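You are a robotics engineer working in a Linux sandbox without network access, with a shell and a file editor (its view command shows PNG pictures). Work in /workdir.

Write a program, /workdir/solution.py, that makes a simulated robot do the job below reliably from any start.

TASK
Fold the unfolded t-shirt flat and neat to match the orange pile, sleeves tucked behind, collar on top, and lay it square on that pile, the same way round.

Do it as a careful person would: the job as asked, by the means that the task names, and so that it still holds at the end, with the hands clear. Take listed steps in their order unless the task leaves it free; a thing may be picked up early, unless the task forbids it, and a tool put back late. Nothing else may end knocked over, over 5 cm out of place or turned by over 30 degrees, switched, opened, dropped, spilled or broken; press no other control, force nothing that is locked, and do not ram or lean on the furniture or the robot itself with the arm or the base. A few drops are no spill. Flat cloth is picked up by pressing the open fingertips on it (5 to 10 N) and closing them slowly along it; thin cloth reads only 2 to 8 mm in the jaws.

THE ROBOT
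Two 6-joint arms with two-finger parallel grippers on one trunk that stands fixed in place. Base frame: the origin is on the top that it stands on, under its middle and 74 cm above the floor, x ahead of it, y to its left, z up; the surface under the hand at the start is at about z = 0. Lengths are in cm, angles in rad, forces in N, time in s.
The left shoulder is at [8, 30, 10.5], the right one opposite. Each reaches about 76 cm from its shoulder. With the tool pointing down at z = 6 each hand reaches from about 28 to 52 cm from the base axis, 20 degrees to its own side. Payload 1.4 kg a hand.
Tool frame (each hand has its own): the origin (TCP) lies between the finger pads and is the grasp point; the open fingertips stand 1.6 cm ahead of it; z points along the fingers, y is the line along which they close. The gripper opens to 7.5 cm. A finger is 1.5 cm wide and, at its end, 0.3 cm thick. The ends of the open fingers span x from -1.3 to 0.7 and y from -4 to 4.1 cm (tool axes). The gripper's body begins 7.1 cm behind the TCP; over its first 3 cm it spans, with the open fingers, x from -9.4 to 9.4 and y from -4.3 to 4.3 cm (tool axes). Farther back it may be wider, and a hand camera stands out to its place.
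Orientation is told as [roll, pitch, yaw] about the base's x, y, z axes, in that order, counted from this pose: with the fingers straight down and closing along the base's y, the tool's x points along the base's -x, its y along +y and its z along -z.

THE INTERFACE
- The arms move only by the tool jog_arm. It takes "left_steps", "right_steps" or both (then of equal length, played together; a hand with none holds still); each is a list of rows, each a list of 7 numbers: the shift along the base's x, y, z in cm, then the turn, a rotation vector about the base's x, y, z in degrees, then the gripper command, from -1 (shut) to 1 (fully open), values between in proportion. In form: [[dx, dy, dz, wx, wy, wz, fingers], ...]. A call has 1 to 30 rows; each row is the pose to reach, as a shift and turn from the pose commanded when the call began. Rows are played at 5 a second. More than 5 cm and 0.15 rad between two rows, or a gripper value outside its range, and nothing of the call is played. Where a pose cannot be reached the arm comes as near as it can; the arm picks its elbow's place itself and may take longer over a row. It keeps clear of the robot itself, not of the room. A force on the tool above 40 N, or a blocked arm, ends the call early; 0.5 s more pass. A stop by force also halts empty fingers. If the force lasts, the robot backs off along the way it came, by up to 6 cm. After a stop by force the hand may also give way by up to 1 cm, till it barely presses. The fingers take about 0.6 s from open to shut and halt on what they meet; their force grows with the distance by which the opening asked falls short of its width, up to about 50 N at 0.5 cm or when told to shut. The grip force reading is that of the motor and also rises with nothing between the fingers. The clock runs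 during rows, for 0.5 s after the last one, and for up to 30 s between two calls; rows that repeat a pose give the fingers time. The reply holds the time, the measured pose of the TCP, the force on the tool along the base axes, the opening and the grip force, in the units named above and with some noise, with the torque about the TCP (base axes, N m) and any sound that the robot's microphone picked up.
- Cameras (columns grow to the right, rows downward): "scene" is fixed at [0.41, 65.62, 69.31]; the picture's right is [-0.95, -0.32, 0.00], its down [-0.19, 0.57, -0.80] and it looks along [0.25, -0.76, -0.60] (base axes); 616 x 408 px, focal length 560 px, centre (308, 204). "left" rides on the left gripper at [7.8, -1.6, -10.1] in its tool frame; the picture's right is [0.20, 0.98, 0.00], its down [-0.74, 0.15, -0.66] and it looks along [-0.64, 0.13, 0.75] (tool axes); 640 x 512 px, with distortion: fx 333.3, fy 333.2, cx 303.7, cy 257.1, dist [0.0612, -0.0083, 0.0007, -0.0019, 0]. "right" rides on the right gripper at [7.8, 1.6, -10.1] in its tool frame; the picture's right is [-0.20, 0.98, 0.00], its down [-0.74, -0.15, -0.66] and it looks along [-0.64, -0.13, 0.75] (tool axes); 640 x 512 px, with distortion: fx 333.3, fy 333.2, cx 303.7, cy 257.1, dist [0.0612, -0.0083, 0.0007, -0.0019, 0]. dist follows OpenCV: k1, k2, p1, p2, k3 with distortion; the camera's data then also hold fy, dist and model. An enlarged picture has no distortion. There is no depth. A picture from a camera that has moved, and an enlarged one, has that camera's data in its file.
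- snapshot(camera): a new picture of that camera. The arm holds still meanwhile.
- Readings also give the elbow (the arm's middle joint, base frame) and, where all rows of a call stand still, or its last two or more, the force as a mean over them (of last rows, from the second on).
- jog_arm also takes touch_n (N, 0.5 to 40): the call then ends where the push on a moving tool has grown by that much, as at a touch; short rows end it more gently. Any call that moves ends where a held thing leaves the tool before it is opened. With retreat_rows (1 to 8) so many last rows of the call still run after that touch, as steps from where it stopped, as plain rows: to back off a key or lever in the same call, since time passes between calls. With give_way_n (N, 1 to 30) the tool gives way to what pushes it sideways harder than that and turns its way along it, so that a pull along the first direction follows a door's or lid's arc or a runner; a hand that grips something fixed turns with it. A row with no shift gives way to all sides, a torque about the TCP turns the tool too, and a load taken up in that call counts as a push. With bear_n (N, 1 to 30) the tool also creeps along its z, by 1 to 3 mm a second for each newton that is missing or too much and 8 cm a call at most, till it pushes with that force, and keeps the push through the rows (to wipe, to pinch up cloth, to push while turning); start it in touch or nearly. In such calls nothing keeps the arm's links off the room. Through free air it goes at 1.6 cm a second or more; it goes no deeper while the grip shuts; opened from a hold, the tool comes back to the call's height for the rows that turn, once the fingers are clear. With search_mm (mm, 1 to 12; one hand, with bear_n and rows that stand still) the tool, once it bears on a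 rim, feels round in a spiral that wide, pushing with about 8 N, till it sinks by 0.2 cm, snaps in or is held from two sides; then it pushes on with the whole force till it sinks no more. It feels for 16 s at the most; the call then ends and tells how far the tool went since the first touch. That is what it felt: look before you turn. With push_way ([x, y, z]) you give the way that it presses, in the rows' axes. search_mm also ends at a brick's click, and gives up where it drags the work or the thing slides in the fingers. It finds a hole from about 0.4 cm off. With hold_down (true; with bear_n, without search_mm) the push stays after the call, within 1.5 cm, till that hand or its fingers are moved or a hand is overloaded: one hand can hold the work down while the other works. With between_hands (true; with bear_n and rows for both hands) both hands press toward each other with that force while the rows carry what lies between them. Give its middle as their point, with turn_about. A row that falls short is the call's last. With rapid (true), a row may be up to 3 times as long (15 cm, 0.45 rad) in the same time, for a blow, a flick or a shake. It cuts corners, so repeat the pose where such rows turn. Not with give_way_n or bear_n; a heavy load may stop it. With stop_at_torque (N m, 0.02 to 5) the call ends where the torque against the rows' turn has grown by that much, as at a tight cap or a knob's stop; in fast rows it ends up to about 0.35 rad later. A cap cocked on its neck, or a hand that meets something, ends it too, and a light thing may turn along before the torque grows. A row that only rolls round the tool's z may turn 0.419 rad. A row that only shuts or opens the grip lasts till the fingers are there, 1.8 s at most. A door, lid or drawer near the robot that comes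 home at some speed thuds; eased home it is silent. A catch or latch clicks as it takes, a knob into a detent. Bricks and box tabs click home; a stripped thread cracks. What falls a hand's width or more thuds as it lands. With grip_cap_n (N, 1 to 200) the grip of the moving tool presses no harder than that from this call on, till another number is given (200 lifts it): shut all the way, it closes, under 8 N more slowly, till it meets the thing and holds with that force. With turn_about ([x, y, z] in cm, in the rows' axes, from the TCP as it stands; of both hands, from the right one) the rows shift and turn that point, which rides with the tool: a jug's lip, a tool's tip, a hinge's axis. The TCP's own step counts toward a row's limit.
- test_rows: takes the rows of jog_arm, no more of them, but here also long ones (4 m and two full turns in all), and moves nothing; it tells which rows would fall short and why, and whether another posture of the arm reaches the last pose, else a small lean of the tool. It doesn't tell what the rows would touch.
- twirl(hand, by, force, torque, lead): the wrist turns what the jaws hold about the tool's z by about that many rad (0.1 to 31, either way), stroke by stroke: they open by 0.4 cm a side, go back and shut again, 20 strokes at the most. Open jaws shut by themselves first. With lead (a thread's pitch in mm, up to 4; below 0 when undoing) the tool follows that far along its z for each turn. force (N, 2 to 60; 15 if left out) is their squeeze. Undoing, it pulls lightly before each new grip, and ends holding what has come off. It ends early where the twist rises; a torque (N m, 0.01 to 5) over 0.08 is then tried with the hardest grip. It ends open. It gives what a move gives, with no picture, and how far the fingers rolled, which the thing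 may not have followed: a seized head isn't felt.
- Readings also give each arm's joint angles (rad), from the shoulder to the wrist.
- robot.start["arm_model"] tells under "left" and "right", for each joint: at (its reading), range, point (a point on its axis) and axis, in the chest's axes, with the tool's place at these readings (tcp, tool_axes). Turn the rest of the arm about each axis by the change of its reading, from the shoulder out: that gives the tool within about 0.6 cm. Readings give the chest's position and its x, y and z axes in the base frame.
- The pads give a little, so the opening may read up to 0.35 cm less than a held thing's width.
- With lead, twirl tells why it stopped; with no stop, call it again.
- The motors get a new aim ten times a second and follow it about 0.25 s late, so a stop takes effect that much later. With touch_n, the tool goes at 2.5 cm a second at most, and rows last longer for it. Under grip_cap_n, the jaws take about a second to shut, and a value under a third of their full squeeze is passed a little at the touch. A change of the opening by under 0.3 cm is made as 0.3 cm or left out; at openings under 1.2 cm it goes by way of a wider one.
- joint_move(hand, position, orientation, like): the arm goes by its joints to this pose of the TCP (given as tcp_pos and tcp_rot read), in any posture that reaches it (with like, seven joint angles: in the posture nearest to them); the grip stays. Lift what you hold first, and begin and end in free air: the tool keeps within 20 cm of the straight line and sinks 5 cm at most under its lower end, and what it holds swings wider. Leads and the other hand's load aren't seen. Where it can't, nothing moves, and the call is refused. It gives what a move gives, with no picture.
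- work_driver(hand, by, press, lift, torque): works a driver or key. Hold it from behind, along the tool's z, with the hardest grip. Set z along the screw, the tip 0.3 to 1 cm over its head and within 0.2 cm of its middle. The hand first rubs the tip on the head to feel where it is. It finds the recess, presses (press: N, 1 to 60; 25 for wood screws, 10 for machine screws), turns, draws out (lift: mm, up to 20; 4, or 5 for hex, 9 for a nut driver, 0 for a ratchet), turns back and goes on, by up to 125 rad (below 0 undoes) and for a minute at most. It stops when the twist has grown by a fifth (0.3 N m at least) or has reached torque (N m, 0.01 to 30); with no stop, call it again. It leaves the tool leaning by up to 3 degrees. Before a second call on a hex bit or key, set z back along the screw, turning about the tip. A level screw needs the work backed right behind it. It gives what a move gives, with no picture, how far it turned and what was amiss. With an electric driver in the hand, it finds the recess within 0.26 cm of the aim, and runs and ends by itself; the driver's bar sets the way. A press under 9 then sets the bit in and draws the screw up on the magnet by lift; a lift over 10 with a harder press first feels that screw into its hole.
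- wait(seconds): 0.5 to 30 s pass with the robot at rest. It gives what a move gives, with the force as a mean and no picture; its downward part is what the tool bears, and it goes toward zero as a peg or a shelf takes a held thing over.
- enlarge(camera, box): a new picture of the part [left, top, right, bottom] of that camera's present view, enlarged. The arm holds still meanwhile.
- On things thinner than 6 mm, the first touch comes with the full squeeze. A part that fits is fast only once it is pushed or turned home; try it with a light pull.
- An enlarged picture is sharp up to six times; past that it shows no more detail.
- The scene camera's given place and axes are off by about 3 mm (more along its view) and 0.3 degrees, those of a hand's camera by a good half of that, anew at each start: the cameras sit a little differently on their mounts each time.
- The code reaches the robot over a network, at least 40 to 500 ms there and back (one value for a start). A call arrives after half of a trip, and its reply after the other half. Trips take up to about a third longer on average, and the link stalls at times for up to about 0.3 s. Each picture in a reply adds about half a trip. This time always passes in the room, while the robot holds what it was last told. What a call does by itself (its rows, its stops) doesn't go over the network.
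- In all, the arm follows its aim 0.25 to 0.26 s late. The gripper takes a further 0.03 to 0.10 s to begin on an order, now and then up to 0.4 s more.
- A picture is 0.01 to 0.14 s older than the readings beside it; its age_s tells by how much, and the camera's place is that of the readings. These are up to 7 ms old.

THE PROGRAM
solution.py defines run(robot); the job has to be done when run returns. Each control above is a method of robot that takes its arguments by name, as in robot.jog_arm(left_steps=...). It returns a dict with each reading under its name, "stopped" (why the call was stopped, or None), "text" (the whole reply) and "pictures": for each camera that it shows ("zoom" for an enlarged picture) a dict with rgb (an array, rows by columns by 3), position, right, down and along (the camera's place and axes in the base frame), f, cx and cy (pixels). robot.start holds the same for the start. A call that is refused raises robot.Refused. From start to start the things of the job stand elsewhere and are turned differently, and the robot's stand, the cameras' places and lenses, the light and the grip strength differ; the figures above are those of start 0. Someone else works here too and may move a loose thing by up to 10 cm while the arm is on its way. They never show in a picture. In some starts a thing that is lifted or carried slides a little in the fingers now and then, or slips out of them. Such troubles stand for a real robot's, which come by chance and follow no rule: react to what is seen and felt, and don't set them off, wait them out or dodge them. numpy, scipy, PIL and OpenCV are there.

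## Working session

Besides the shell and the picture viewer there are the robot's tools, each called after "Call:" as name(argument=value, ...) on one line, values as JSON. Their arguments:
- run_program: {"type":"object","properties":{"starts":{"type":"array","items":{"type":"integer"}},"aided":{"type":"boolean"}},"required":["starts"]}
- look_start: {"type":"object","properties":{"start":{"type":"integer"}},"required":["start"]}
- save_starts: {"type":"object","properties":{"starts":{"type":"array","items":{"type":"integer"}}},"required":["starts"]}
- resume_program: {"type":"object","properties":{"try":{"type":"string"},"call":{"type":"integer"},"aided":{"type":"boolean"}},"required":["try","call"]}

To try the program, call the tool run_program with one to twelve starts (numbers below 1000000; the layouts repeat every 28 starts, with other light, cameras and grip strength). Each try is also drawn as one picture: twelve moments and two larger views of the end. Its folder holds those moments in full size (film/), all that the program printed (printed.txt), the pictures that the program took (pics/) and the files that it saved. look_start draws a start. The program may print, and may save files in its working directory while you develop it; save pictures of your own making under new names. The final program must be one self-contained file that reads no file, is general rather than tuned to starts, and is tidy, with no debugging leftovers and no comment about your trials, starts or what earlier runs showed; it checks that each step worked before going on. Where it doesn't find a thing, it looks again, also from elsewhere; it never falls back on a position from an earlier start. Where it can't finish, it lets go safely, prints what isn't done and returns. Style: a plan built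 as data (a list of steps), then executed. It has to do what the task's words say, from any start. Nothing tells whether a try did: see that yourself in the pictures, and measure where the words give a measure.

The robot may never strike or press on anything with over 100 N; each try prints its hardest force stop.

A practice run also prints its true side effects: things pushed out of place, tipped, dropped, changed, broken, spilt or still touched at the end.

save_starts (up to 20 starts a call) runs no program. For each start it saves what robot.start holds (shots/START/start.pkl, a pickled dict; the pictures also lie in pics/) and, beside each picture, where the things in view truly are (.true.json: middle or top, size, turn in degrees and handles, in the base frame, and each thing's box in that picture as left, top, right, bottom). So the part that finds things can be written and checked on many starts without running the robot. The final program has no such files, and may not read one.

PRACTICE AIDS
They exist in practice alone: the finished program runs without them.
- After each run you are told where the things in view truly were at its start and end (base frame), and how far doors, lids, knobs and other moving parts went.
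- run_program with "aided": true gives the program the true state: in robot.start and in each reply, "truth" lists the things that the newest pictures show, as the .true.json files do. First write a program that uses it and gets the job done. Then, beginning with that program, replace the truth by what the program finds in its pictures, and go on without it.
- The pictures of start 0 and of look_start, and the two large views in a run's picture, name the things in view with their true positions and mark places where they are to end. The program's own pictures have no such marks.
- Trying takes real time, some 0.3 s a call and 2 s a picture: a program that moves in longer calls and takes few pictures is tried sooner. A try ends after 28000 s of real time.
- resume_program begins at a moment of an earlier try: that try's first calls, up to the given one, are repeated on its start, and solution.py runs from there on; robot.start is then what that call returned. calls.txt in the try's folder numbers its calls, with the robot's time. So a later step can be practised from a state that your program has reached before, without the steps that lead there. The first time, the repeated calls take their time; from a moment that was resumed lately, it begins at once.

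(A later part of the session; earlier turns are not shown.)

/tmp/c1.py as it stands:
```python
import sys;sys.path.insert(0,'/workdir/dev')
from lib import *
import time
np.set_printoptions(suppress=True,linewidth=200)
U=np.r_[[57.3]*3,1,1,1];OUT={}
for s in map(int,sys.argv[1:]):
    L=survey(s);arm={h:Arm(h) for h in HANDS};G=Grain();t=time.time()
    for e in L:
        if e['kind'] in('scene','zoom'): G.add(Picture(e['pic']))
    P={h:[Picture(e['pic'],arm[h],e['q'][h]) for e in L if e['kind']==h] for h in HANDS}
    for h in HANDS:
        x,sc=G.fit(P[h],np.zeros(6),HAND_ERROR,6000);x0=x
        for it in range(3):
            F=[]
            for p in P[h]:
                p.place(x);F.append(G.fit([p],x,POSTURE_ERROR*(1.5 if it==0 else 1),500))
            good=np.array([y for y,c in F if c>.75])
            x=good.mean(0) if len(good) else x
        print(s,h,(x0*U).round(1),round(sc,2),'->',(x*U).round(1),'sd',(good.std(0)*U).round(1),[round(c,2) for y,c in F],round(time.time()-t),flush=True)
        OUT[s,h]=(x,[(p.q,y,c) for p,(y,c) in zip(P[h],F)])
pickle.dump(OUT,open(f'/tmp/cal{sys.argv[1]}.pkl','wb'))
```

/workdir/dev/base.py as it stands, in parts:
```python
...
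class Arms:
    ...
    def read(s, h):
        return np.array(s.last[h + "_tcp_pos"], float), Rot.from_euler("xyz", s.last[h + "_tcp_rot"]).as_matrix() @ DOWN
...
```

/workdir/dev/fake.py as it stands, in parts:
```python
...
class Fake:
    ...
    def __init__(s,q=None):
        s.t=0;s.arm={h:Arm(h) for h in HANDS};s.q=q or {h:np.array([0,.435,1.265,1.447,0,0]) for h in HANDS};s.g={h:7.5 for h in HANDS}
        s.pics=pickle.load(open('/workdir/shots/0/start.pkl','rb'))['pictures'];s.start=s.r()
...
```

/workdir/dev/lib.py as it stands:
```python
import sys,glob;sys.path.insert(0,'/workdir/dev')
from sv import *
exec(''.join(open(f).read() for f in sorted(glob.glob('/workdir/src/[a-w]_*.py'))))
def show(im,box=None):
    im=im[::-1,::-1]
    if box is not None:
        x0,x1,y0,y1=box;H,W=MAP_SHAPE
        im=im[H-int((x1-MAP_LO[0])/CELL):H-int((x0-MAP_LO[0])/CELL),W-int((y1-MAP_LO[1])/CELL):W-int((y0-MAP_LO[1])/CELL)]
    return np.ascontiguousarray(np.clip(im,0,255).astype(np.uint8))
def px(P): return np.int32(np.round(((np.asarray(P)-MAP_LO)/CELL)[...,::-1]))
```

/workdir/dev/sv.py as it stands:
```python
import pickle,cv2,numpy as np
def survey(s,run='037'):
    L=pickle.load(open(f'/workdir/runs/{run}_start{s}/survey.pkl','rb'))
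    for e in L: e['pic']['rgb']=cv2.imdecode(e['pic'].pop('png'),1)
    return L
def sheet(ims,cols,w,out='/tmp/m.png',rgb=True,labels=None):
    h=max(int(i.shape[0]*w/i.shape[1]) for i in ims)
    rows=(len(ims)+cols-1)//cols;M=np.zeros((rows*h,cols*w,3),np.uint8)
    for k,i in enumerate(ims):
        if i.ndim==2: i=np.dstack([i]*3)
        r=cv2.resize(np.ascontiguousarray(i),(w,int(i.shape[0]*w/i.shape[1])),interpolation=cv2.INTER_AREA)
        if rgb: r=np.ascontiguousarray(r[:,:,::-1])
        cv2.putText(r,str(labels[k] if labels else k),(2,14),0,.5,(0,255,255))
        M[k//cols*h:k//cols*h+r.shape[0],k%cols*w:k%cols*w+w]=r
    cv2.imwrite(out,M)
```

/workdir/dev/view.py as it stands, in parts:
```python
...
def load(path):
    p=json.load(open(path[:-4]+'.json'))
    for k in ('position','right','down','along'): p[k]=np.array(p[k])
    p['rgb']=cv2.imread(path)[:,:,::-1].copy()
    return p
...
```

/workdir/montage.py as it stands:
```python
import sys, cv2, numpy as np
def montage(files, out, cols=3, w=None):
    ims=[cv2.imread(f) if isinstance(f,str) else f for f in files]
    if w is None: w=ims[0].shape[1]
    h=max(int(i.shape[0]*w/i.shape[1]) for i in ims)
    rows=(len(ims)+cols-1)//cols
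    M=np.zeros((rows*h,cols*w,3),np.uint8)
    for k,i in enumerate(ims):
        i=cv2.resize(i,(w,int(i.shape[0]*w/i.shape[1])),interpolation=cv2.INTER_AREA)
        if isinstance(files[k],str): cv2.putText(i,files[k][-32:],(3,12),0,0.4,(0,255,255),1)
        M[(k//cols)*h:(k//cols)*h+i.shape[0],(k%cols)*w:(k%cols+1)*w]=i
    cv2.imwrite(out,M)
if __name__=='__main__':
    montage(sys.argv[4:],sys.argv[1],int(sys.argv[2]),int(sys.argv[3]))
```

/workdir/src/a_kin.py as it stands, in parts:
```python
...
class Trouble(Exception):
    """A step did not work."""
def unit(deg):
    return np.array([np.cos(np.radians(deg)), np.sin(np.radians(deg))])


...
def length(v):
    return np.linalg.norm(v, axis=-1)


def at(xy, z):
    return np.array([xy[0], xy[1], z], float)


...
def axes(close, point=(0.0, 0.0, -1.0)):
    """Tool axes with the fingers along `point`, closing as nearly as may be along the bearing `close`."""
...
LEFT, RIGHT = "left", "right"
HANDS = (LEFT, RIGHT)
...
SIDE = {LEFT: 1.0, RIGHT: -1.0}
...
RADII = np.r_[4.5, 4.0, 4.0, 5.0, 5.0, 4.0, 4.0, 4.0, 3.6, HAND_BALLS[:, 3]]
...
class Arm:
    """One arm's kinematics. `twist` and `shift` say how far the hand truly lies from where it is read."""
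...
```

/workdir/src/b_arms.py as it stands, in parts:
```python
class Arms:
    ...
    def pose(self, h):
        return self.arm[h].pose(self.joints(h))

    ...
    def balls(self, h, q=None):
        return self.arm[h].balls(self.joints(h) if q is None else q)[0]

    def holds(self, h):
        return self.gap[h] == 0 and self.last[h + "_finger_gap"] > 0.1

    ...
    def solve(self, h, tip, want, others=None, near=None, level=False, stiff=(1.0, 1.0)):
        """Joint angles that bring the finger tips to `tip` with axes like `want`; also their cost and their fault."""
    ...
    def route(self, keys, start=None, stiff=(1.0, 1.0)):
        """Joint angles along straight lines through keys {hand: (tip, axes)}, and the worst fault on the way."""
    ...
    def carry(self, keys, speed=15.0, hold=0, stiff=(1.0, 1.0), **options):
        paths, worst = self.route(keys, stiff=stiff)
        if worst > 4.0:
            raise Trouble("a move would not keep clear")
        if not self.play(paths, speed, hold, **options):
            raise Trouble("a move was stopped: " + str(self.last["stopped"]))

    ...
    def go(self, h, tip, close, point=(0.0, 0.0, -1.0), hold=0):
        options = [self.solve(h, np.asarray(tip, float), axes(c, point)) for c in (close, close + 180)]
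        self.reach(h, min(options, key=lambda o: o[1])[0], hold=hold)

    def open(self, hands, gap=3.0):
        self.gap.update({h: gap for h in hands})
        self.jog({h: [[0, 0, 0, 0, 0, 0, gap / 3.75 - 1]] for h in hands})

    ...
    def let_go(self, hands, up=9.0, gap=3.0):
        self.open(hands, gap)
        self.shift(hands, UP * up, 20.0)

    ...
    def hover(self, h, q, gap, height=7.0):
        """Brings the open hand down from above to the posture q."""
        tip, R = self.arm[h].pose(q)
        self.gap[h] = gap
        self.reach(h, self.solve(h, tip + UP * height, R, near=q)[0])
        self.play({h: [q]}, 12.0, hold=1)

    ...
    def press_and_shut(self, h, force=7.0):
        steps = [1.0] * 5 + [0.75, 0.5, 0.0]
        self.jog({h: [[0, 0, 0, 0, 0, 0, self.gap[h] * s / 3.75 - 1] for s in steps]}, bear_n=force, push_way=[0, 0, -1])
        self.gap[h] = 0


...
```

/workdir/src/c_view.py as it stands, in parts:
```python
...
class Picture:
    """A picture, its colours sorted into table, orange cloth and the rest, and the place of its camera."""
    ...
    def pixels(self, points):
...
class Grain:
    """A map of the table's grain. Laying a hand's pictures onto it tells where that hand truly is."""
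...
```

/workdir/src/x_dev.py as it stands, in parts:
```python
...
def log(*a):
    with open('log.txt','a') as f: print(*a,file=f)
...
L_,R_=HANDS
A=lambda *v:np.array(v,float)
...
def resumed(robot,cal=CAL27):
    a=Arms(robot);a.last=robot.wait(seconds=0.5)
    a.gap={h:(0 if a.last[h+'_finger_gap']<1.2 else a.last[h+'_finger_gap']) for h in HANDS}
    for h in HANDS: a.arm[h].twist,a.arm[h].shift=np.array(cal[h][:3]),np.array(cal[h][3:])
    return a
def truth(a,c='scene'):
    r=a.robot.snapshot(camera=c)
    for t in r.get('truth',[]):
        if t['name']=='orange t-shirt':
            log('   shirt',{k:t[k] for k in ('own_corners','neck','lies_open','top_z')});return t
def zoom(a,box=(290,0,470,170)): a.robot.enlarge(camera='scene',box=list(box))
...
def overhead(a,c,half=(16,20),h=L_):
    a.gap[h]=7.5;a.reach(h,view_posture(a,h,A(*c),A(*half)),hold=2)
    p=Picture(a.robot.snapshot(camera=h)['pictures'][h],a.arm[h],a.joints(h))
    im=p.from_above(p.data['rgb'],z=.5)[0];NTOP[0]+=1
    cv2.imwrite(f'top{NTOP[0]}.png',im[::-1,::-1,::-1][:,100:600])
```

```bash
cd /workdir; R=$(ls -d runs/* | tail -1); cat $R/log.txt | cut -c1-200; python3 montage.py /tmp/m.png 4 480 $R/top*.png $(ls $R/pics/*.png | tail -9)
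```

```text
t=264.4 real 2/4.0 l tip [32.2 33.5 27. ] err [-0.  -0.1  0.1] q [ 0.6 -0.4  1.7  1.5 -0.4  1.9] F [0.7, 1.7, 1.8] gap 7.49 0.1
t=268.4 real 2/4.0 l tip [23.5 26.6 15.1] err [ 0. -0.  0.] q [ 0.1 -0.3  1.9  1.4 -0.2  0.2] F [1.6, -0.7, 2.1] gap 3.49 0.0
t=271.9 real 2/3.5 l tip [22.5 27.7  8.2] err [-0.   0.1 -0. ] q [-0.4 -0.3  2.2  1.3 -0.  -1.3] F [0.5, 1.0, 2.0] gap 3.49 0.0
t=273.3 real 2/1.4 l tip [22.5 27.6  1.2] err [0.  0.  0.1] q [-0.4 -0.2  2.4  1.  -0.  -1.3] F [-0.8, -1.6, 1.5] gap 3.49 0.0
t=276.5 real 10/3.2 l tip [23.  27.7  0.5] err [ 0.4  0.1 -0.7] q [-0.4 -0.1  2.4  1.   0.  -1.3] F [1.3, -1.1, 7.8] gap 0.18 49.5
   shirt {'own_corners': [[61.2, 28.5, 2.4], [59.1, 20.8, 2.0], [31.5, 28.4, 1.8], [31.4, 26.9, 2.2]], 'neck': [21.9, 27.7, 0.2], 'lies_open': 0.55, 'top_z': 3.2}
t=278.6 real 7/2.1 l tip [31.6 26.7  9.3] err [-0.5 -0.1 -0.2] q [-0.3  0.1  1.8  1.3  0.  -1.4] F [-4.9, 0.5, -1.5] gap 0.18 49.7
t=281.6 real 10/3.0 l tip [51.2 25.3 10.6] err [-0.2 -0.  -0.1] q [-0.2  0.7  0.8  1.5  0.  -1.6] F [8.9, -1.8, 3.0] gap 0.18 49.7
t=283.7 real 7/2.1 l tip [61.1 24.5  3.5] err [0.1 0.1 0.5] q [-0.2  1.1  0.5  1.3 -0.  -1.7] F [0.8, -1.0, 2.6] gap 0.18 49.5
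   shirt {'own_corners': [[61.3, 28.5, 2.0], [59.4, 20.9, 1.5], [58.4, 24.6, 0.5], [55.6, 24.2, 0.5]], 'neck': [61.7, 24.4, 3.3], 'lies_open': 0.24, 'top_z': 7.6}
t=285.0 real 5/1.3 l tip [61.3 24.4  3.3] err [ 0.2 -0.1 -0.2] q [-0.2  1.1  0.5  1.3 -0.  -1.7] F [-2.9, 0.9, -0.7] gap 4.0 0.1
t=286.2 real 4/1.2 l tip [61.3 24.4 11. ] err [-0.1 -0.  -0.3] q [-0.2  0.9  0.6  1.3  0.  -1.7] F [-4.6, 1.6, -2.2] gap 4.0 0.1
t=290.7 real 3/4.5 l tip [43.2 34.9 25.9] err [0.1 0.1 0.2] q [ 0.3  0.2  1.   1.4 -0.3  0.3] F [4.6, 2.0, 3.8] gap 7.49 0.1
t=294.6 real 2/3.9 l tip [32.9 36.5 36.1] err [-0.   0.1  0. ] q [ 0.8 -0.4  1.5  1.4 -0.6  2. ] F [0.4, -0.1, 2.2] gap 7.49 0.0
t=298.4 real 2/3.8 l tip [29.9 61.7 22.2] err [-0.1 -0.3  0.1] q [ 0.9  0.3  1.   1.3 -0.  -0.1] F [1.6, 0.5, 2.3] gap 7.49 0.0
   shirt {'own_corners': [[61.1, 28.4, 1.3], [59.4, 20.8, 1.1], [58.4, 24.6, 0.5], [55.6, 24.2, 0.5]], 'neck': [61.6, 24.2, 0.9], 'lies_open': 0.25, 'top_z': 6.3}
```

View /tmp/m.png

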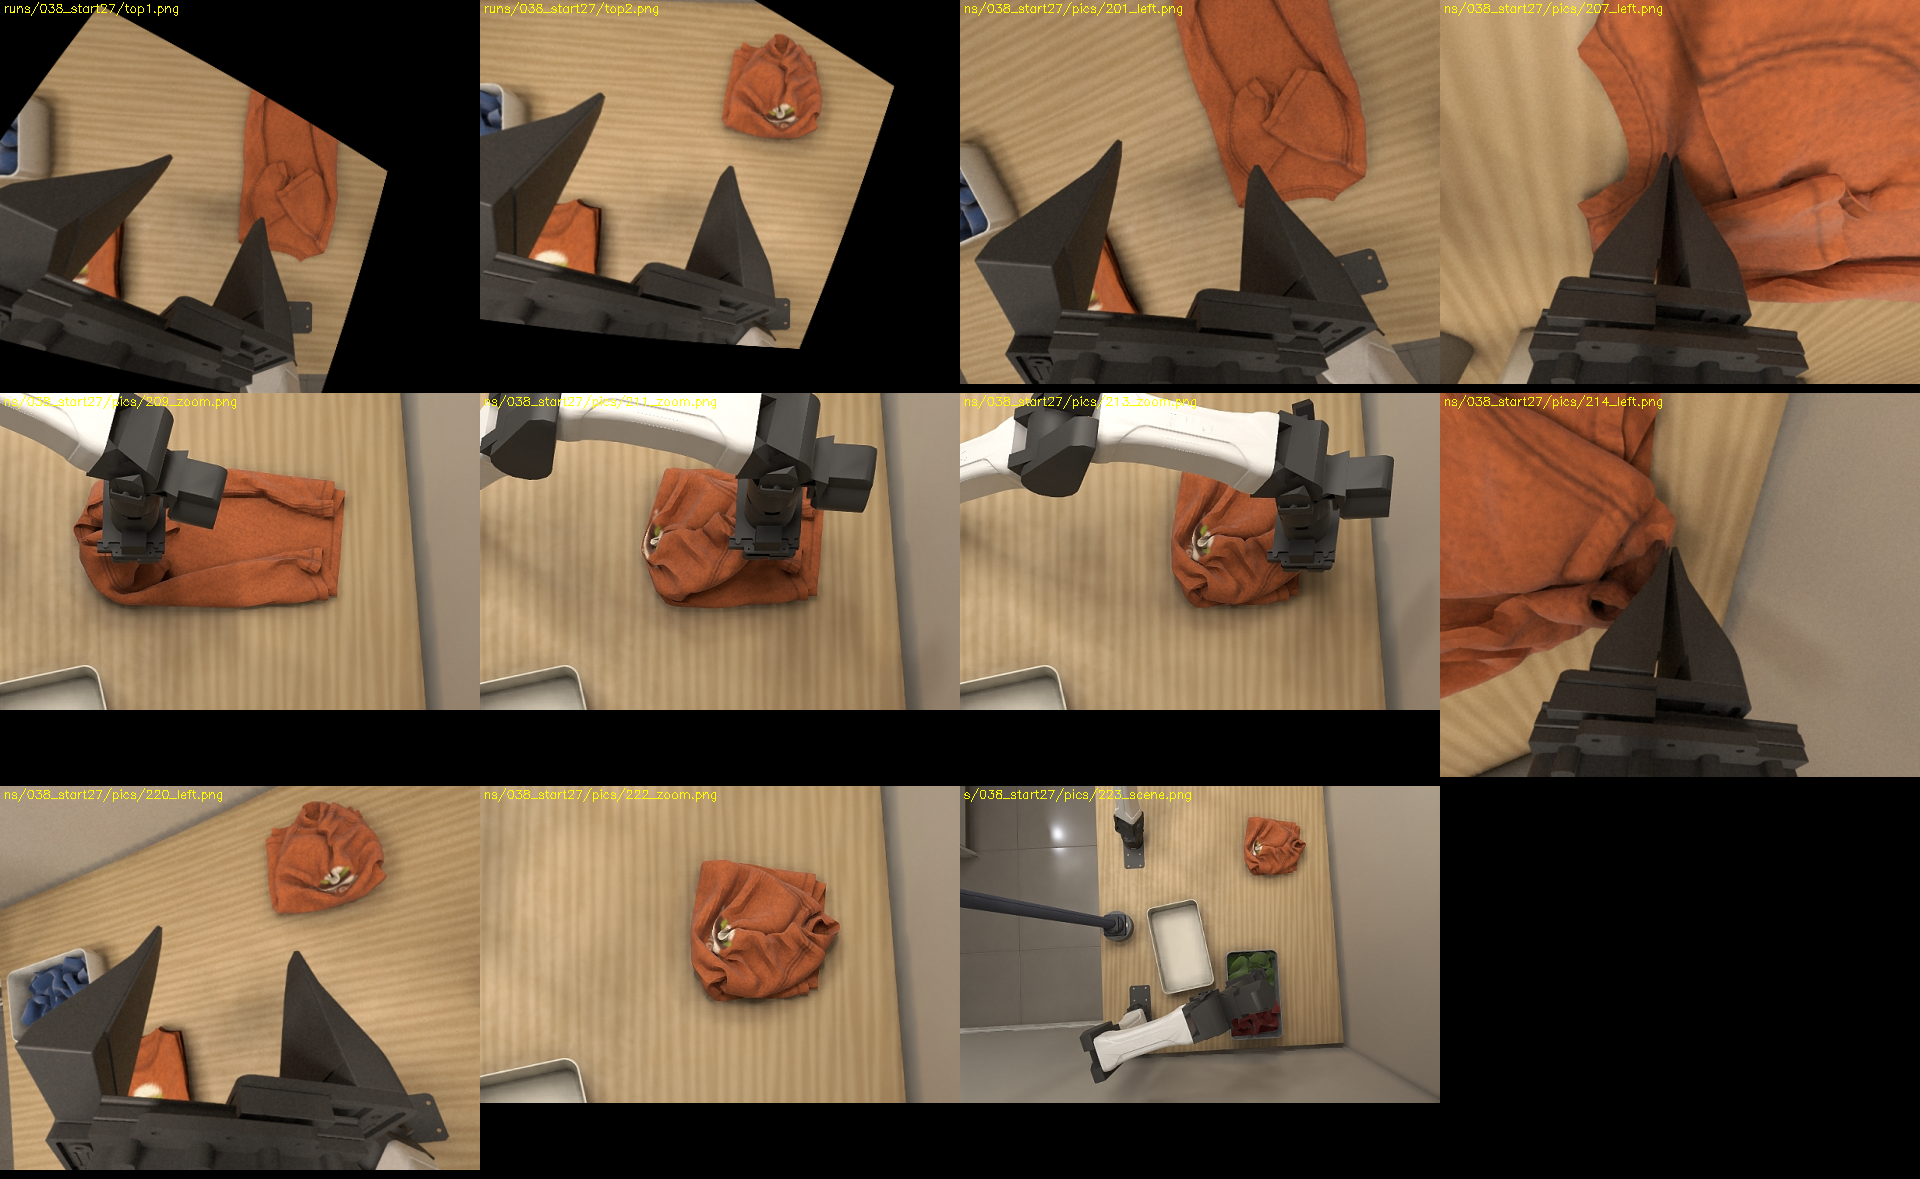

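```bash
cd /workdir
cat >> src/x_dev.py <<'E'
def pair_plan(a,pts,close,keys_of=None,z=1.2):
    best=None;far=np.full((len(RADII),3),500.)
    for cr in (0,180):
        for cl in (0,180):
            q={};oth=far;cost=0
            for h,c in ((R_,cr),(L_,cl),(R_,cr),(L_,cl)):
                q[h],k,f=a.solve(h,at(pts[h],z),axes(close[h]+c),oth,level=True);oth=a.balls(h,q[h]);cost=cost*0+k if h==R_ else cost+k
            w=0
            if keys_of: w=a.route(keys_of({h:a.arm[h].pose(q[h]) for h in HANDS}),start=q)[1]
            log('  plan',cr,cl,round(cost,2),round(w,2),{h:q[h].round(1) for h in q})
            if best is None or cost+w<best[0]: best=(cost+w,q)
    return best[1]
def pinch_at(a,h,q,gap):
    for wider in (0,.8,1.6):
        a.hover(h,q,gap+wider,3. if wider else 6.);a.press_and_shut(h)
        if a.holds(h): return
    raise Trouble('miss')
E
cat > /tmp/e1.py <<'E'
def run(robot):
    a=resumed(robot)
    C=A(24.3,27.5);u=unit(-5);v=unit(85);W=7.0
    pts={L_:C+v*W,R_:C-v*W}
    def keys_of(now):
        K=[]
        for s,z in ((3,6),(7,13),(11,18.5),(17,17),(23,12),(27.5,6.5),(29,3.5)):
            K.append({h:(at(C+u*s+SIDE[h]*v*(W+.5),z),now[h][1]) for h in HANDS})
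        return K
    q=pair_plan(a,pts,{L_:CL,R_:CL},keys_of)
    pinch_at(a,R_,q[R_],3.2);pinch_at(a,L_,q[L_],3.2)
    K=keys_of({h:a.pose(h) for h in HANDS});truth(a,L_);truth(a,R_)
    for k in (K[:3],K[3:5],K[5:]): a.carry(k,speed=10);zoom(a)
    a.let_go(HANDS,gap=3.5)
    a.go(R_,[38,-20,24],110,(.6,.2,-.7))
    overhead(a,(44,25))
    a.go(L_,[30,62,22],140,(.3,.4,-.8));zoom(a);truth(a)
E
(echo CL=-5; cat /tmp/e1.py) | ./mk.sh
python3 - <<'E'
import re
s=open('dev/fake.py').read()
s=s.replace("for h in HANDS};s.g","for h in HANDS};s.q={LEFT:np.array([.9,.3,1,1.3,0,0]),RIGHT:np.array([.3,.2,1,1.3,0,0])};s.g")
open('dev/fake.py','w').write(s)
E
python3 dev/fake.py 2>&1 | cut -c1-200
```

```text
[ WARN:0@6.005] global loadsave.cpp:1063 imwrite_ Unsupported depth image for selected encoder is fallbacked to CV_8U.
  plan 0 0 0.86 0.0 {'right': array([ 1.1,  1. ,  0.8,  1.2,  0.2, -2. ]), 'left': array([ 0.1,  0.1,  2.1,  1. ,  0. , -0.7])}
  plan 0 180 0.33 0.0 {'right': array([ 1.1,  1. ,  0.8,  1.3,  0.2, -2. ]), 'left': array([ 0.5, -0. ,  2.3,  1. , -0.1,  1.2])}
  plan 180 0 0.34 0.0 {'right': array([1.2, 1.1, 0.6, 1.2, 0.1, 0.2]), 'left': array([ 0.7,  0. ,  2.3,  1.2, -0.6, -2. ])}
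  plan 180 180 0.13 0.0 {'right': array([1.2, 1.1, 0.6, 1.2, 0.1, 0.1]), 'left': array([ 0.7,  0.3,  2.1,  1.1, -0.3,  0.7])}
t=2.7 real 0/2.7 r tip [23.7 20.5  7.2] err [-0. -0. -0.] q [1.2 0.9 0.6 1.2 0.1 0.1] F 0 gap 3.2 0
t=4.0 real 0/1.3 r tip [23.7 20.5  1.2] err [-0. -0. -0.] q [1.2 1.1 0.6 1.2 0.1 0.1] F 0 gap 3.2 0
t=6.1 real 0/2.1 r tip [23.7 20.5  1.2] err [0. 0. 0.] q [1.2 1.1 0.6 1.2 0.1 0.1] F 0 gap 0.3 0
t=8.8 real 0/2.7 l tip [24.9 34.5  7.2] err [0. 0. 0.] q [ 0.7  0.2  2.   1.4 -0.3  0.7] F 0 gap 3.2 0
t=10.1 real 0/1.3 l tip [24.9 34.5  1.2] err [-0. -0.  0.] q [ 0.7  0.3  2.1  1.1 -0.3  0.7] F 0 gap 3.2 0
t=12.2 real 0/2.1 l tip [24.9 34.5  1.2] err [0. 0. 0.] q [ 0.7  0.3  2.1  1.1 -0.3  0.7] F 0 gap 0.3 0
t=14.9 real 0/2.7 l tip [35.9 34.  18.5] err [-0. -0. -0.] q [ 0.5  0.2  1.5  1.5 -0.3  1. ] F 0 gap 0.3 0
t=14.9 real 0/2.7 r tip [34.6 19.1 18.5] err [-0. -0. -0.] q [1.  0.8 0.6 1.1 0.2 0.3] F 0 gap 0.3 0
t=17.0 real 0/2.1 l tip [47.9 33.  12. ] err [-0. -0. -0.] q [ 0.3  0.7  1.   1.5 -0.4  1.2] F 0 gap 0.3 0
t=17.0 real 0/2.1 r tip [46.6 18.  12. ] err [-0. -0. -0.] q [0.8 1.  0.5 0.8 0.3 0.4] F 0 gap 0.3 0
t=18.7 real 0/1.7 l tip [53.8 32.4  3.5] err [-0. -0. -0.] q [ 0.3  1.1  0.6  1.5 -0.4  1.2] F 0 gap 0.3 0
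t=18.7 real 0/1.7 r tip [52.5 17.5  3.5] err [-0. -0. -0.] q [0.7 1.1 0.5 0.6 0.3 0.4] F 0 gap 0.3 0
t=19.4 real 0/0.7 l tip [53.8 32.4  3.5] err [0. 0. 0.] q [ 0.3  1.1  0.6  1.5 -0.4  1.2] F 0 gap 3.5 0
t=19.4 real 0/0.7 r tip [52.5 17.5  3.5] err [0. 0. 0.] q [0.7 1.1 0.5 0.6 0.3 0.4] F 0 gap 3.5 0
t=20.5 real 0/1.1 l tip [53.8 32.4 12.5] err [-0. -0. -0.] q [ 0.3  0.8  0.7  1.5 -0.4  1.4] F 0 gap 3.5 0
t=20.5 real 0/1.1 r tip [52.5 17.5 12.5] err [-0. -0. -0.] q [0.7 1.  0.5 0.6 0.4 0.4] F 0 gap 3.5 0
t=23.0 real 0/2.5 r tip [ 38. -20.  24.] err [0. 0. 0.] q [ 0.3 -0.2  1.6  1.   0.1  0. ] F 0 gap 3.5 0
t=25.5 real 0/2.5 l tip [32.9 35.7 30.9] err [-0.  0.  0.] q [ 0.7 -0.3  1.6  1.5 -0.5  2. ] F 0 gap 7.5 0
t=29.0 real 0/3.5 l tip [30. 62. 22.] err [-0. -0. -0.] q [ 0.9  0.3  1.   1.3 -0.  -0.1] F 0 gap 7.5 0
 5.419990539550781
```

Call:
resume_program(try="034_start27", call=156, aided=true)

```text
start 27: the program crashed; ended at 291 s after 13 calls; force stops 0; side effects: class tee is still touched; picture: runs/039_start27/film.png
truly, at the start (base frame, cm): orange t-shirt middle [20.2, -8.1, 3.9], its own corners (two of the hem, then the upper outer ends) [[21.4, -2.8, 0.5], [22.0, -9.3, 0.6], [23.6, -16.1, 0.5], [15.0, -2.1, 0.5]], the middle of its top edge [21.6, -13.5, 4.5], 17% lying open; red napkin middle [43.3, -31.1, 2.0], its own corners [[35.5, -36.4, 2.3], [51.3, -37.0, 0.7], [51.2, -24.7, 0.5], [35.8, -24.8, 1.0]], 24% lying open; napkin tub middle [43.3, -24.5, 3.0], turned -90.0 degrees; green napkin middle [43.4, -17.8, 2.0], its own corners [[36.3, -26.6, 0.6], [50.9, -25.8, 0.6], [51.2, -12.2, 0.7], [35.4, -12.8, 0.5]], 27% lying open; laundry tub middle [20.6, -8.0, 3.5], turned -81.0 degrees
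truly, at the end (base frame, cm): orange t-shirt middle [39.8, 25.3, 0.8], its own corners (two of the hem, then the upper outer ends) [[61.5, 28.3, 2.4], [59.3, 20.6, 2.0], [31.8, 28.2, 2.6], [31.8, 26.6, 2.4]], the middle of its top edge [20.4, 27.7, 0.2], 55% lying open; laundry tub middle [20.6, -8.0, 3.5], turned -81.0 degrees; folded orange t-shirt middle [19.0, 69.3, 3.1], turned -87.0 degrees; folded orange t-shirt middle [20.1, 69.8, 1.0], turned -90.0 degrees; green napkin middle [43.4, -17.8, 2.0], its own corners [[36.3, -26.6, 0.6], [50.9, -25.8, 0.6], [51.2, -12.2, 0.7], [35.4, -12.8, 0.5]], 27% lying open
Traceback (most recent call last):
  File "solution.py", line 552, in run
    pinch_at(a,R_,q[R_],3.2);pinch_at(a,L_,q[L_],3.2)
                             ~~~~~~~~^^^^^^^^^^^^^^^^
  File "solution.py", line 540, in pinch_at
    raise Trouble('miss')
<run_path>.Trouble: miss
```

```bash
cd /workdir; R=$(ls -d runs/* | tail -1); cat $R/log.txt | cut -c1-200 | grep -v plan; python3 montage.py /tmp/m.png 4 480 $(ls $R/pics/*.png | tail -8)
```

```text
t=265.6 real 2/5.2 r tip [23.9 20.6  7.3] err [ 0.2 -0.   0.1] q [1.2 0.9 0.6 1.2 0.1 0.1] F [0.6, 0.3, -0.1] gap 3.17 0.1
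t=266.9 real 3/1.3 r tip [23.6 20.4  1.1] err [-0.2 -0.1 -0.1] q [1.2 1.1 0.6 1.2 0.1 0.1] F [0.1, 1.7, 0.4] gap 3.17 0.1
t=274.3 real 27/7.4 r tip [23.6 20.6  0.3] err [ 0.1  0.1 -1. ] q [1.2 1.  0.7 1.1 0.1 0.1] F [0.3, -0.9, 9.8] gap 0.32 23.6
t=277.2 real 11/2.9 l tip [24.9 34.5  7.4] err [-0.   0.   0.2] q [ 0.7  0.2  2.   1.4 -0.3  0.7] F [-1.0, 0.1, 1.4] gap 3.24 0.0
t=278.6 real 5/1.4 l tip [24.9 34.4  1.6] err [-0.  -0.1  0.4] q [ 0.7  0.3  2.1  1.2 -0.3  0.7] F [2.3, 7.6, 11.1] gap 3.24 0.0
t=281.3 real 10/2.7 l tip [25.1 34.3  1.6] err [ 0.2 -0.1 -0. ] q [ 0.7  0.3  2.1  1.1 -0.3  0.7] F [0.5, 4.3, 8.8] gap 0.0 38.9
t=282.6 real 4/1.3 l tip [24.7 34.5  3.8] err [-0.1 -0.  -0.4] q [ 0.7  0.3  2.   1.3 -0.3  0.7] F [0.7, -0.4, -2.3] gap 4.0 0.0
t=283.7 real 4/1.1 l tip [24.9 34.6  1.6] err [-0.1  0.1  0.4] q [ 0.7  0.3  2.1  1.2 -0.3  0.7] F [0.7, 6.0, 8.8] gap 4.0 0.0
t=286.1 real 8/2.4 l tip [25.1 34.4  1.6] err [ 0.2 -0.1 -0. ] q [ 0.7  0.3  2.1  1.2 -0.3  0.7] F [1.9, 3.4, 6.5] gap 0.0 38.1
t=287.4 real 4/1.3 l tip [24.7 34.6  3.8] err [-0.1  0.1 -0.3] q [ 0.7  0.3  2.   1.3 -0.3  0.7] F [0.6, 0.1, 0.1] gap 4.75 0.1
t=288.5 real 4/1.1 l tip [24.8 34.5  1.6] err [-0.1 -0.   0.4] q [ 0.7  0.3  2.1  1.2 -0.3  0.7] F [-1.0, 8.5, 11.2] gap 4.75 0.0
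t=291.5 real 11/3.0 l tip [25.  34.3  1.6] err [ 0.2 -0.1 -0. ] q [ 0.7  0.3  2.1  1.2 -0.3  0.7] F [2.2, 6.3, 7.7] gap 0.0 36.3
```

View /tmp/m.png

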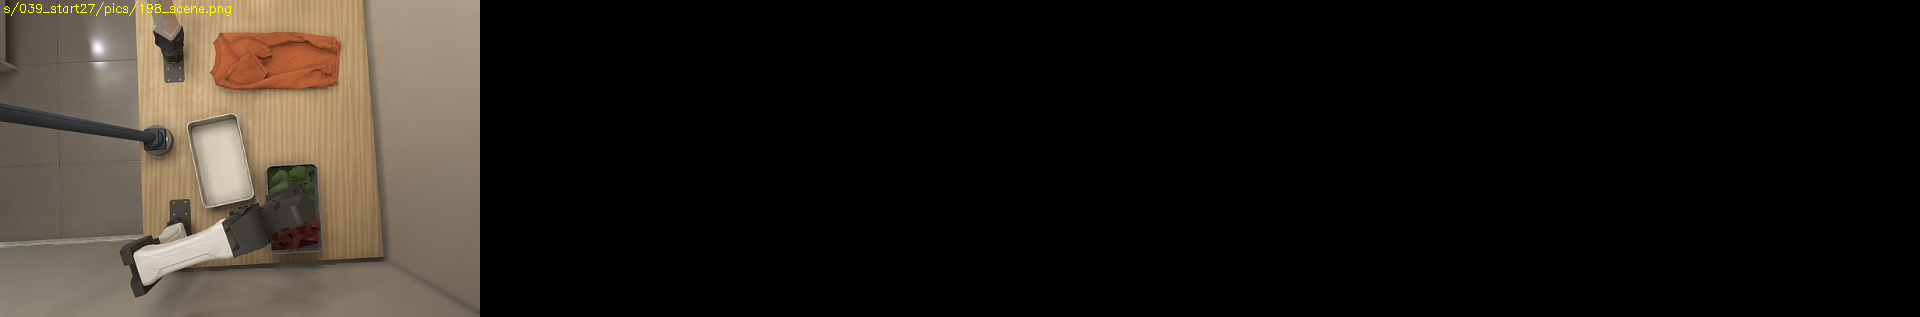

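```bash
cd /workdir; R=$(ls -d runs/* | tail -1); ls $R/film; python3 montage.py /tmp/m.png 2 900 $(ls $R/film/*.png | tail -4)
```

```text
00_259s.png
01_259s.png
02_259s.png
03_259s.png
04_259s.png
05_274s.png
06_274s.png
07_291s.png
08_291s.png
09_291s.png
10_291s.png
11_291s.png
```

View /tmp/m.png

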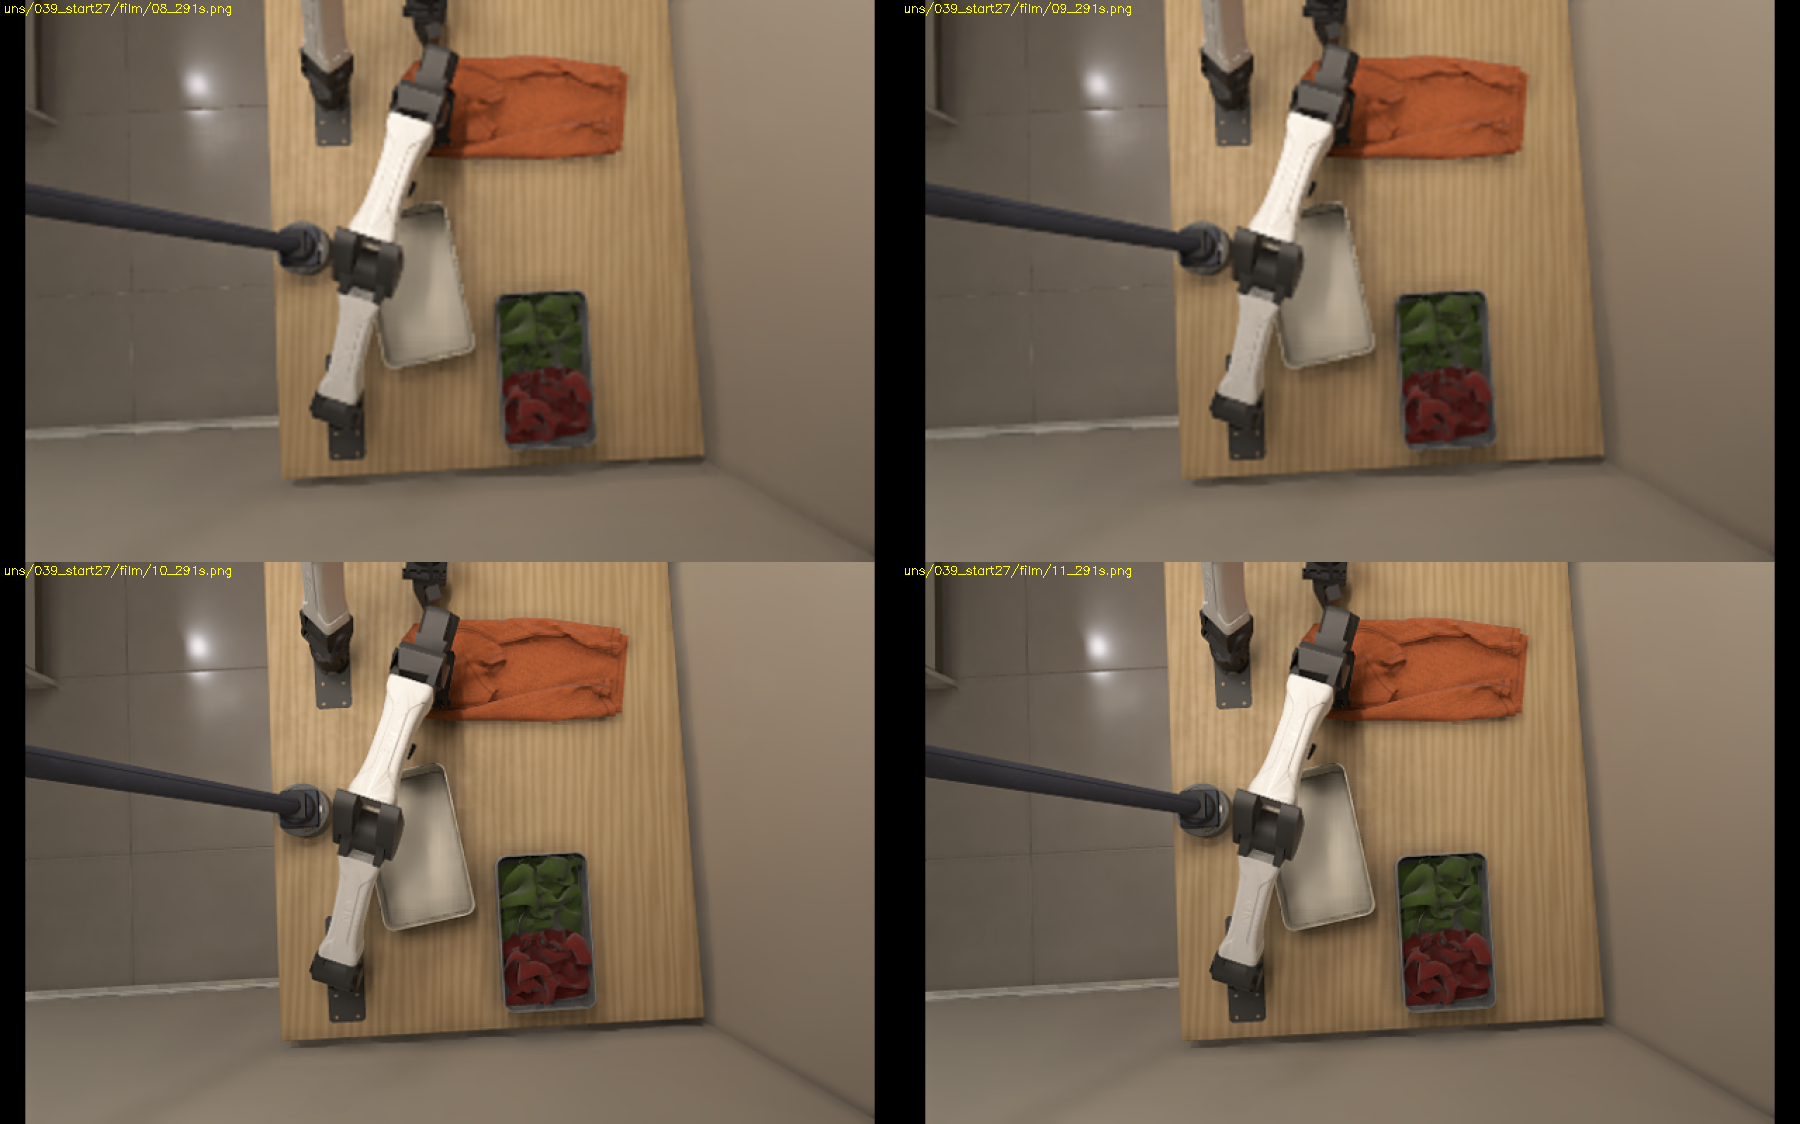

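```bash
cd /workdir; cat > /tmp/t.py <<'E'
import sys;sys.path.insert(0,'/workdir/dev')
from lib import *
np.set_printoptions(suppress=True,linewidth=200,precision=1)
CAL27={'left':[-0.0984, 0.0075, 0.0357, -0.9811, -0.7126, 0.4358],'right':[0.0514, -0.0281, 0.0107, -0.6237, 0.1369, -1.0893]}
arm={h:Arm(h) for h in HANDS}
for h in HANDS: arm[h].twist,arm[h].shift=np.array(CAL27[h][:3]),np.array(CAL27[h][3:])
q={RIGHT:np.array([1.2,1.03,.68,1.13,.1,.1]),LEFT:np.array([.7,.3,2.1,1.17,-.3,.7])}
B={h:arm[h].balls(q[h])[0] for h in HANDS}
for h in HANDS: print(arm[h].pose(q[h]))
D=length(B[LEFT][:,None]-B[RIGHT])-RADII[:,None]-RADII
print(D[7:,7:]);print(np.c_[B[LEFT],B[RIGHT],RADII])
E
python3 /tmp/t.py; python3 montage.py /tmp/m.png 2 900 runs/039_start27/film.png shots/3/pics/000_scene.png;  python3 - <<'E'
import cv2
im=cv2.imread('/workdir/runs/039_start27/film.png');print(im.shape)
E
```

```text
(array([24.5, 34.1,  1.7]), array([[-0.1, -1. , -0.1],
       [-0.9,  0.1, -0.4],
       [ 0.4,  0. , -0.9]]))
(array([23.6, 19.5, -0.2]), array([[-0.2, -1. ,  0. ],
       [-0.9,  0.2,  0.3],
       [-0.3,  0. , -1. ]]))
[[26.3 19.3 23.9 23.7 22.1 21.5 27.5 27.  33.8 37.8 29.5]
 [30.3 22.2 26.  24.5 21.6 21.3 26.9 26.7 34.1 38.  27.9]
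 [23.5 15.9 19.7 18.7 16.9 15.6 22.2 21.1 28.4 32.3 23.4]
 [23.6 15.5 18.6 16.9 14.6 13.2 19.6 18.5 26.2 30.  20.3]
 [28.1 20.1 22.3 19.9 17.5 15.4 22.  20.3 28.3 31.8 21.5]
 [28.  19.5 22.2 19.7 16.3 15.9 21.2 20.8 28.5 32.2 21.4]
 [22.8 14.9 16.9 14.5 12.6 10.1 17.  15.1 23.  26.6 16.8]
 [22.7 14.1 16.7 14.2 11.  10.7 16.  15.8 23.3 27.1 16.6]
 [17.2  8.9 11.9 10.4  8.8  7.5 13.9 13.  20.2 24.1 15.4]
 [12.2  3.8  7.1  6.2  5.3  4.7 10.4  9.9 16.3 20.3 12.9]
 [23.8 15.6 16.9 13.8 10.7  9.3 15.  13.9 21.7 25.3 14.4]]
[[  7.5  31.3  10.5   6.7 -28.1  10.5   4.5]
 [  9.5  33.   18.9   9.5 -21.1  15.    4. ]
 [ 11.5  34.6  27.3  12.2 -14.1  19.6   4. ]
 [ 13.5  36.3  35.7  14.9  -7.   24.1   5. ]
 [ 15.8  38.2  38.4  15.1  -6.5  28.1   5. ]
 [ 21.1  42.7  33.7  18.2   1.3  28.9   4. ]
 [ 25.3  46.3  27.7  21.1   8.8  27.8   4. ]
 [ 29.5  49.8  21.7  24.   16.3  26.6   4. ]
 [ 30.9  50.9  12.8  26.6  23.1  21.1   3.6]
 [ 25.8  45.7  16.4  24.3  19.   18.5   3.6]
 [ 25.5  43.7  12.1  24.4  20.2  14.    3.4]
 [ 22.6  45.1   7.2  28.1  23.4  10.8   2.6]
 [ 28.5  44.6   7.1  22.3  24.8  11.    2.6]
 [ 22.1  40.    9.3  26.8  18.3   9.1   2.6]
 [ 28.1  39.5   9.2  21.   19.7   9.3   2.6]
 [ 25.6  35.5  14.5  21.6  12.8  10.6   1.6]
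 [ 26.2  31.4  16.4  19.6   8.8   9.6   2.1]
 [ 24.8  37.2   5.8  23.8  19.3   4.9   1.8]]
(1000, 1280, 3)
```

View /workdir/runs/039_start27/film.png

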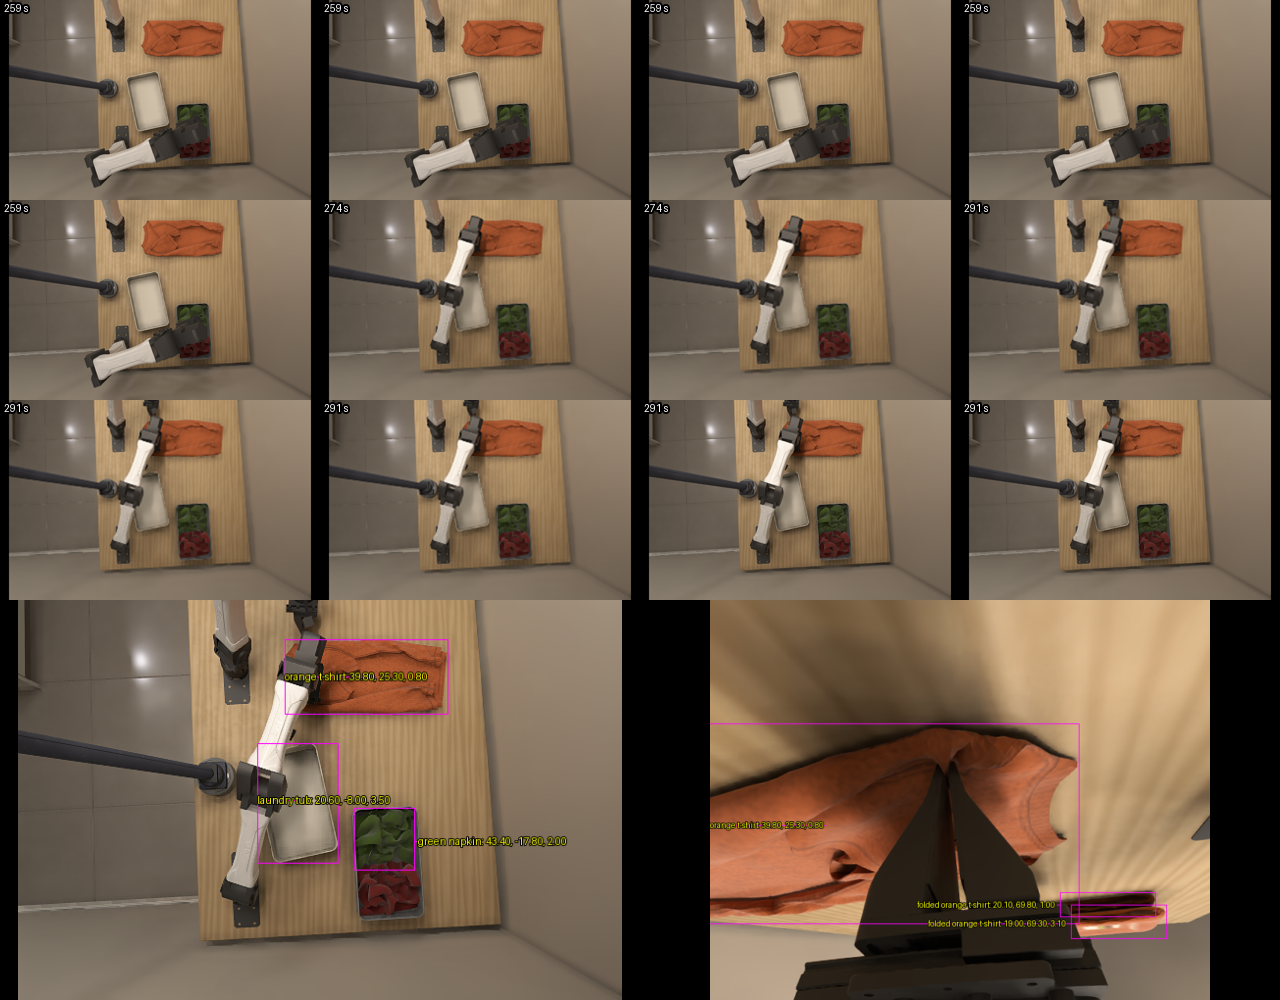

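```bash
cd /workdir; cat > /tmp/t.py <<'E'
import sys;sys.path.insert(0,'/workdir/dev')
from lib import *
C=pickle.load(open('/tmp/cal0.pkl','rb'));C.update(pickle.load(open('/tmp/cal6.pkl','rb')))
ims=[]
for s,i in ((0,0),(3,0),(3,28),(10,5),(10,16),(6,28),(7,0),(7,28),(5,28)):
    e=survey(s)[i];p=Picture(e['pic']);im=cv2.resize(e['pic']['rgb'],None,fx=2,fy=2,interpolation=cv2.INTER_CUBIC)
    im=np.uint8(255*(im/255.)**.65)
    for h in HANDS:
        a=Arm(h);a.twist,a.shift=C[s,h][0][:3],C[s,h][0][3:];B=a.balls(e['q'][h])[0];u,v=p.pixels(B)
        for x,y,b,r in zip(u,v,B,RADII): cv2.circle(im,(int(2*x),int(2*y)),int(2*r*p.data['f']/((b-p.eye)@p.axes[2])),(0,255,0),1)
    ims.append(im)
sheet(ims,3,660)
E
python3 /tmp/t.py
```

```text
(no output)
```

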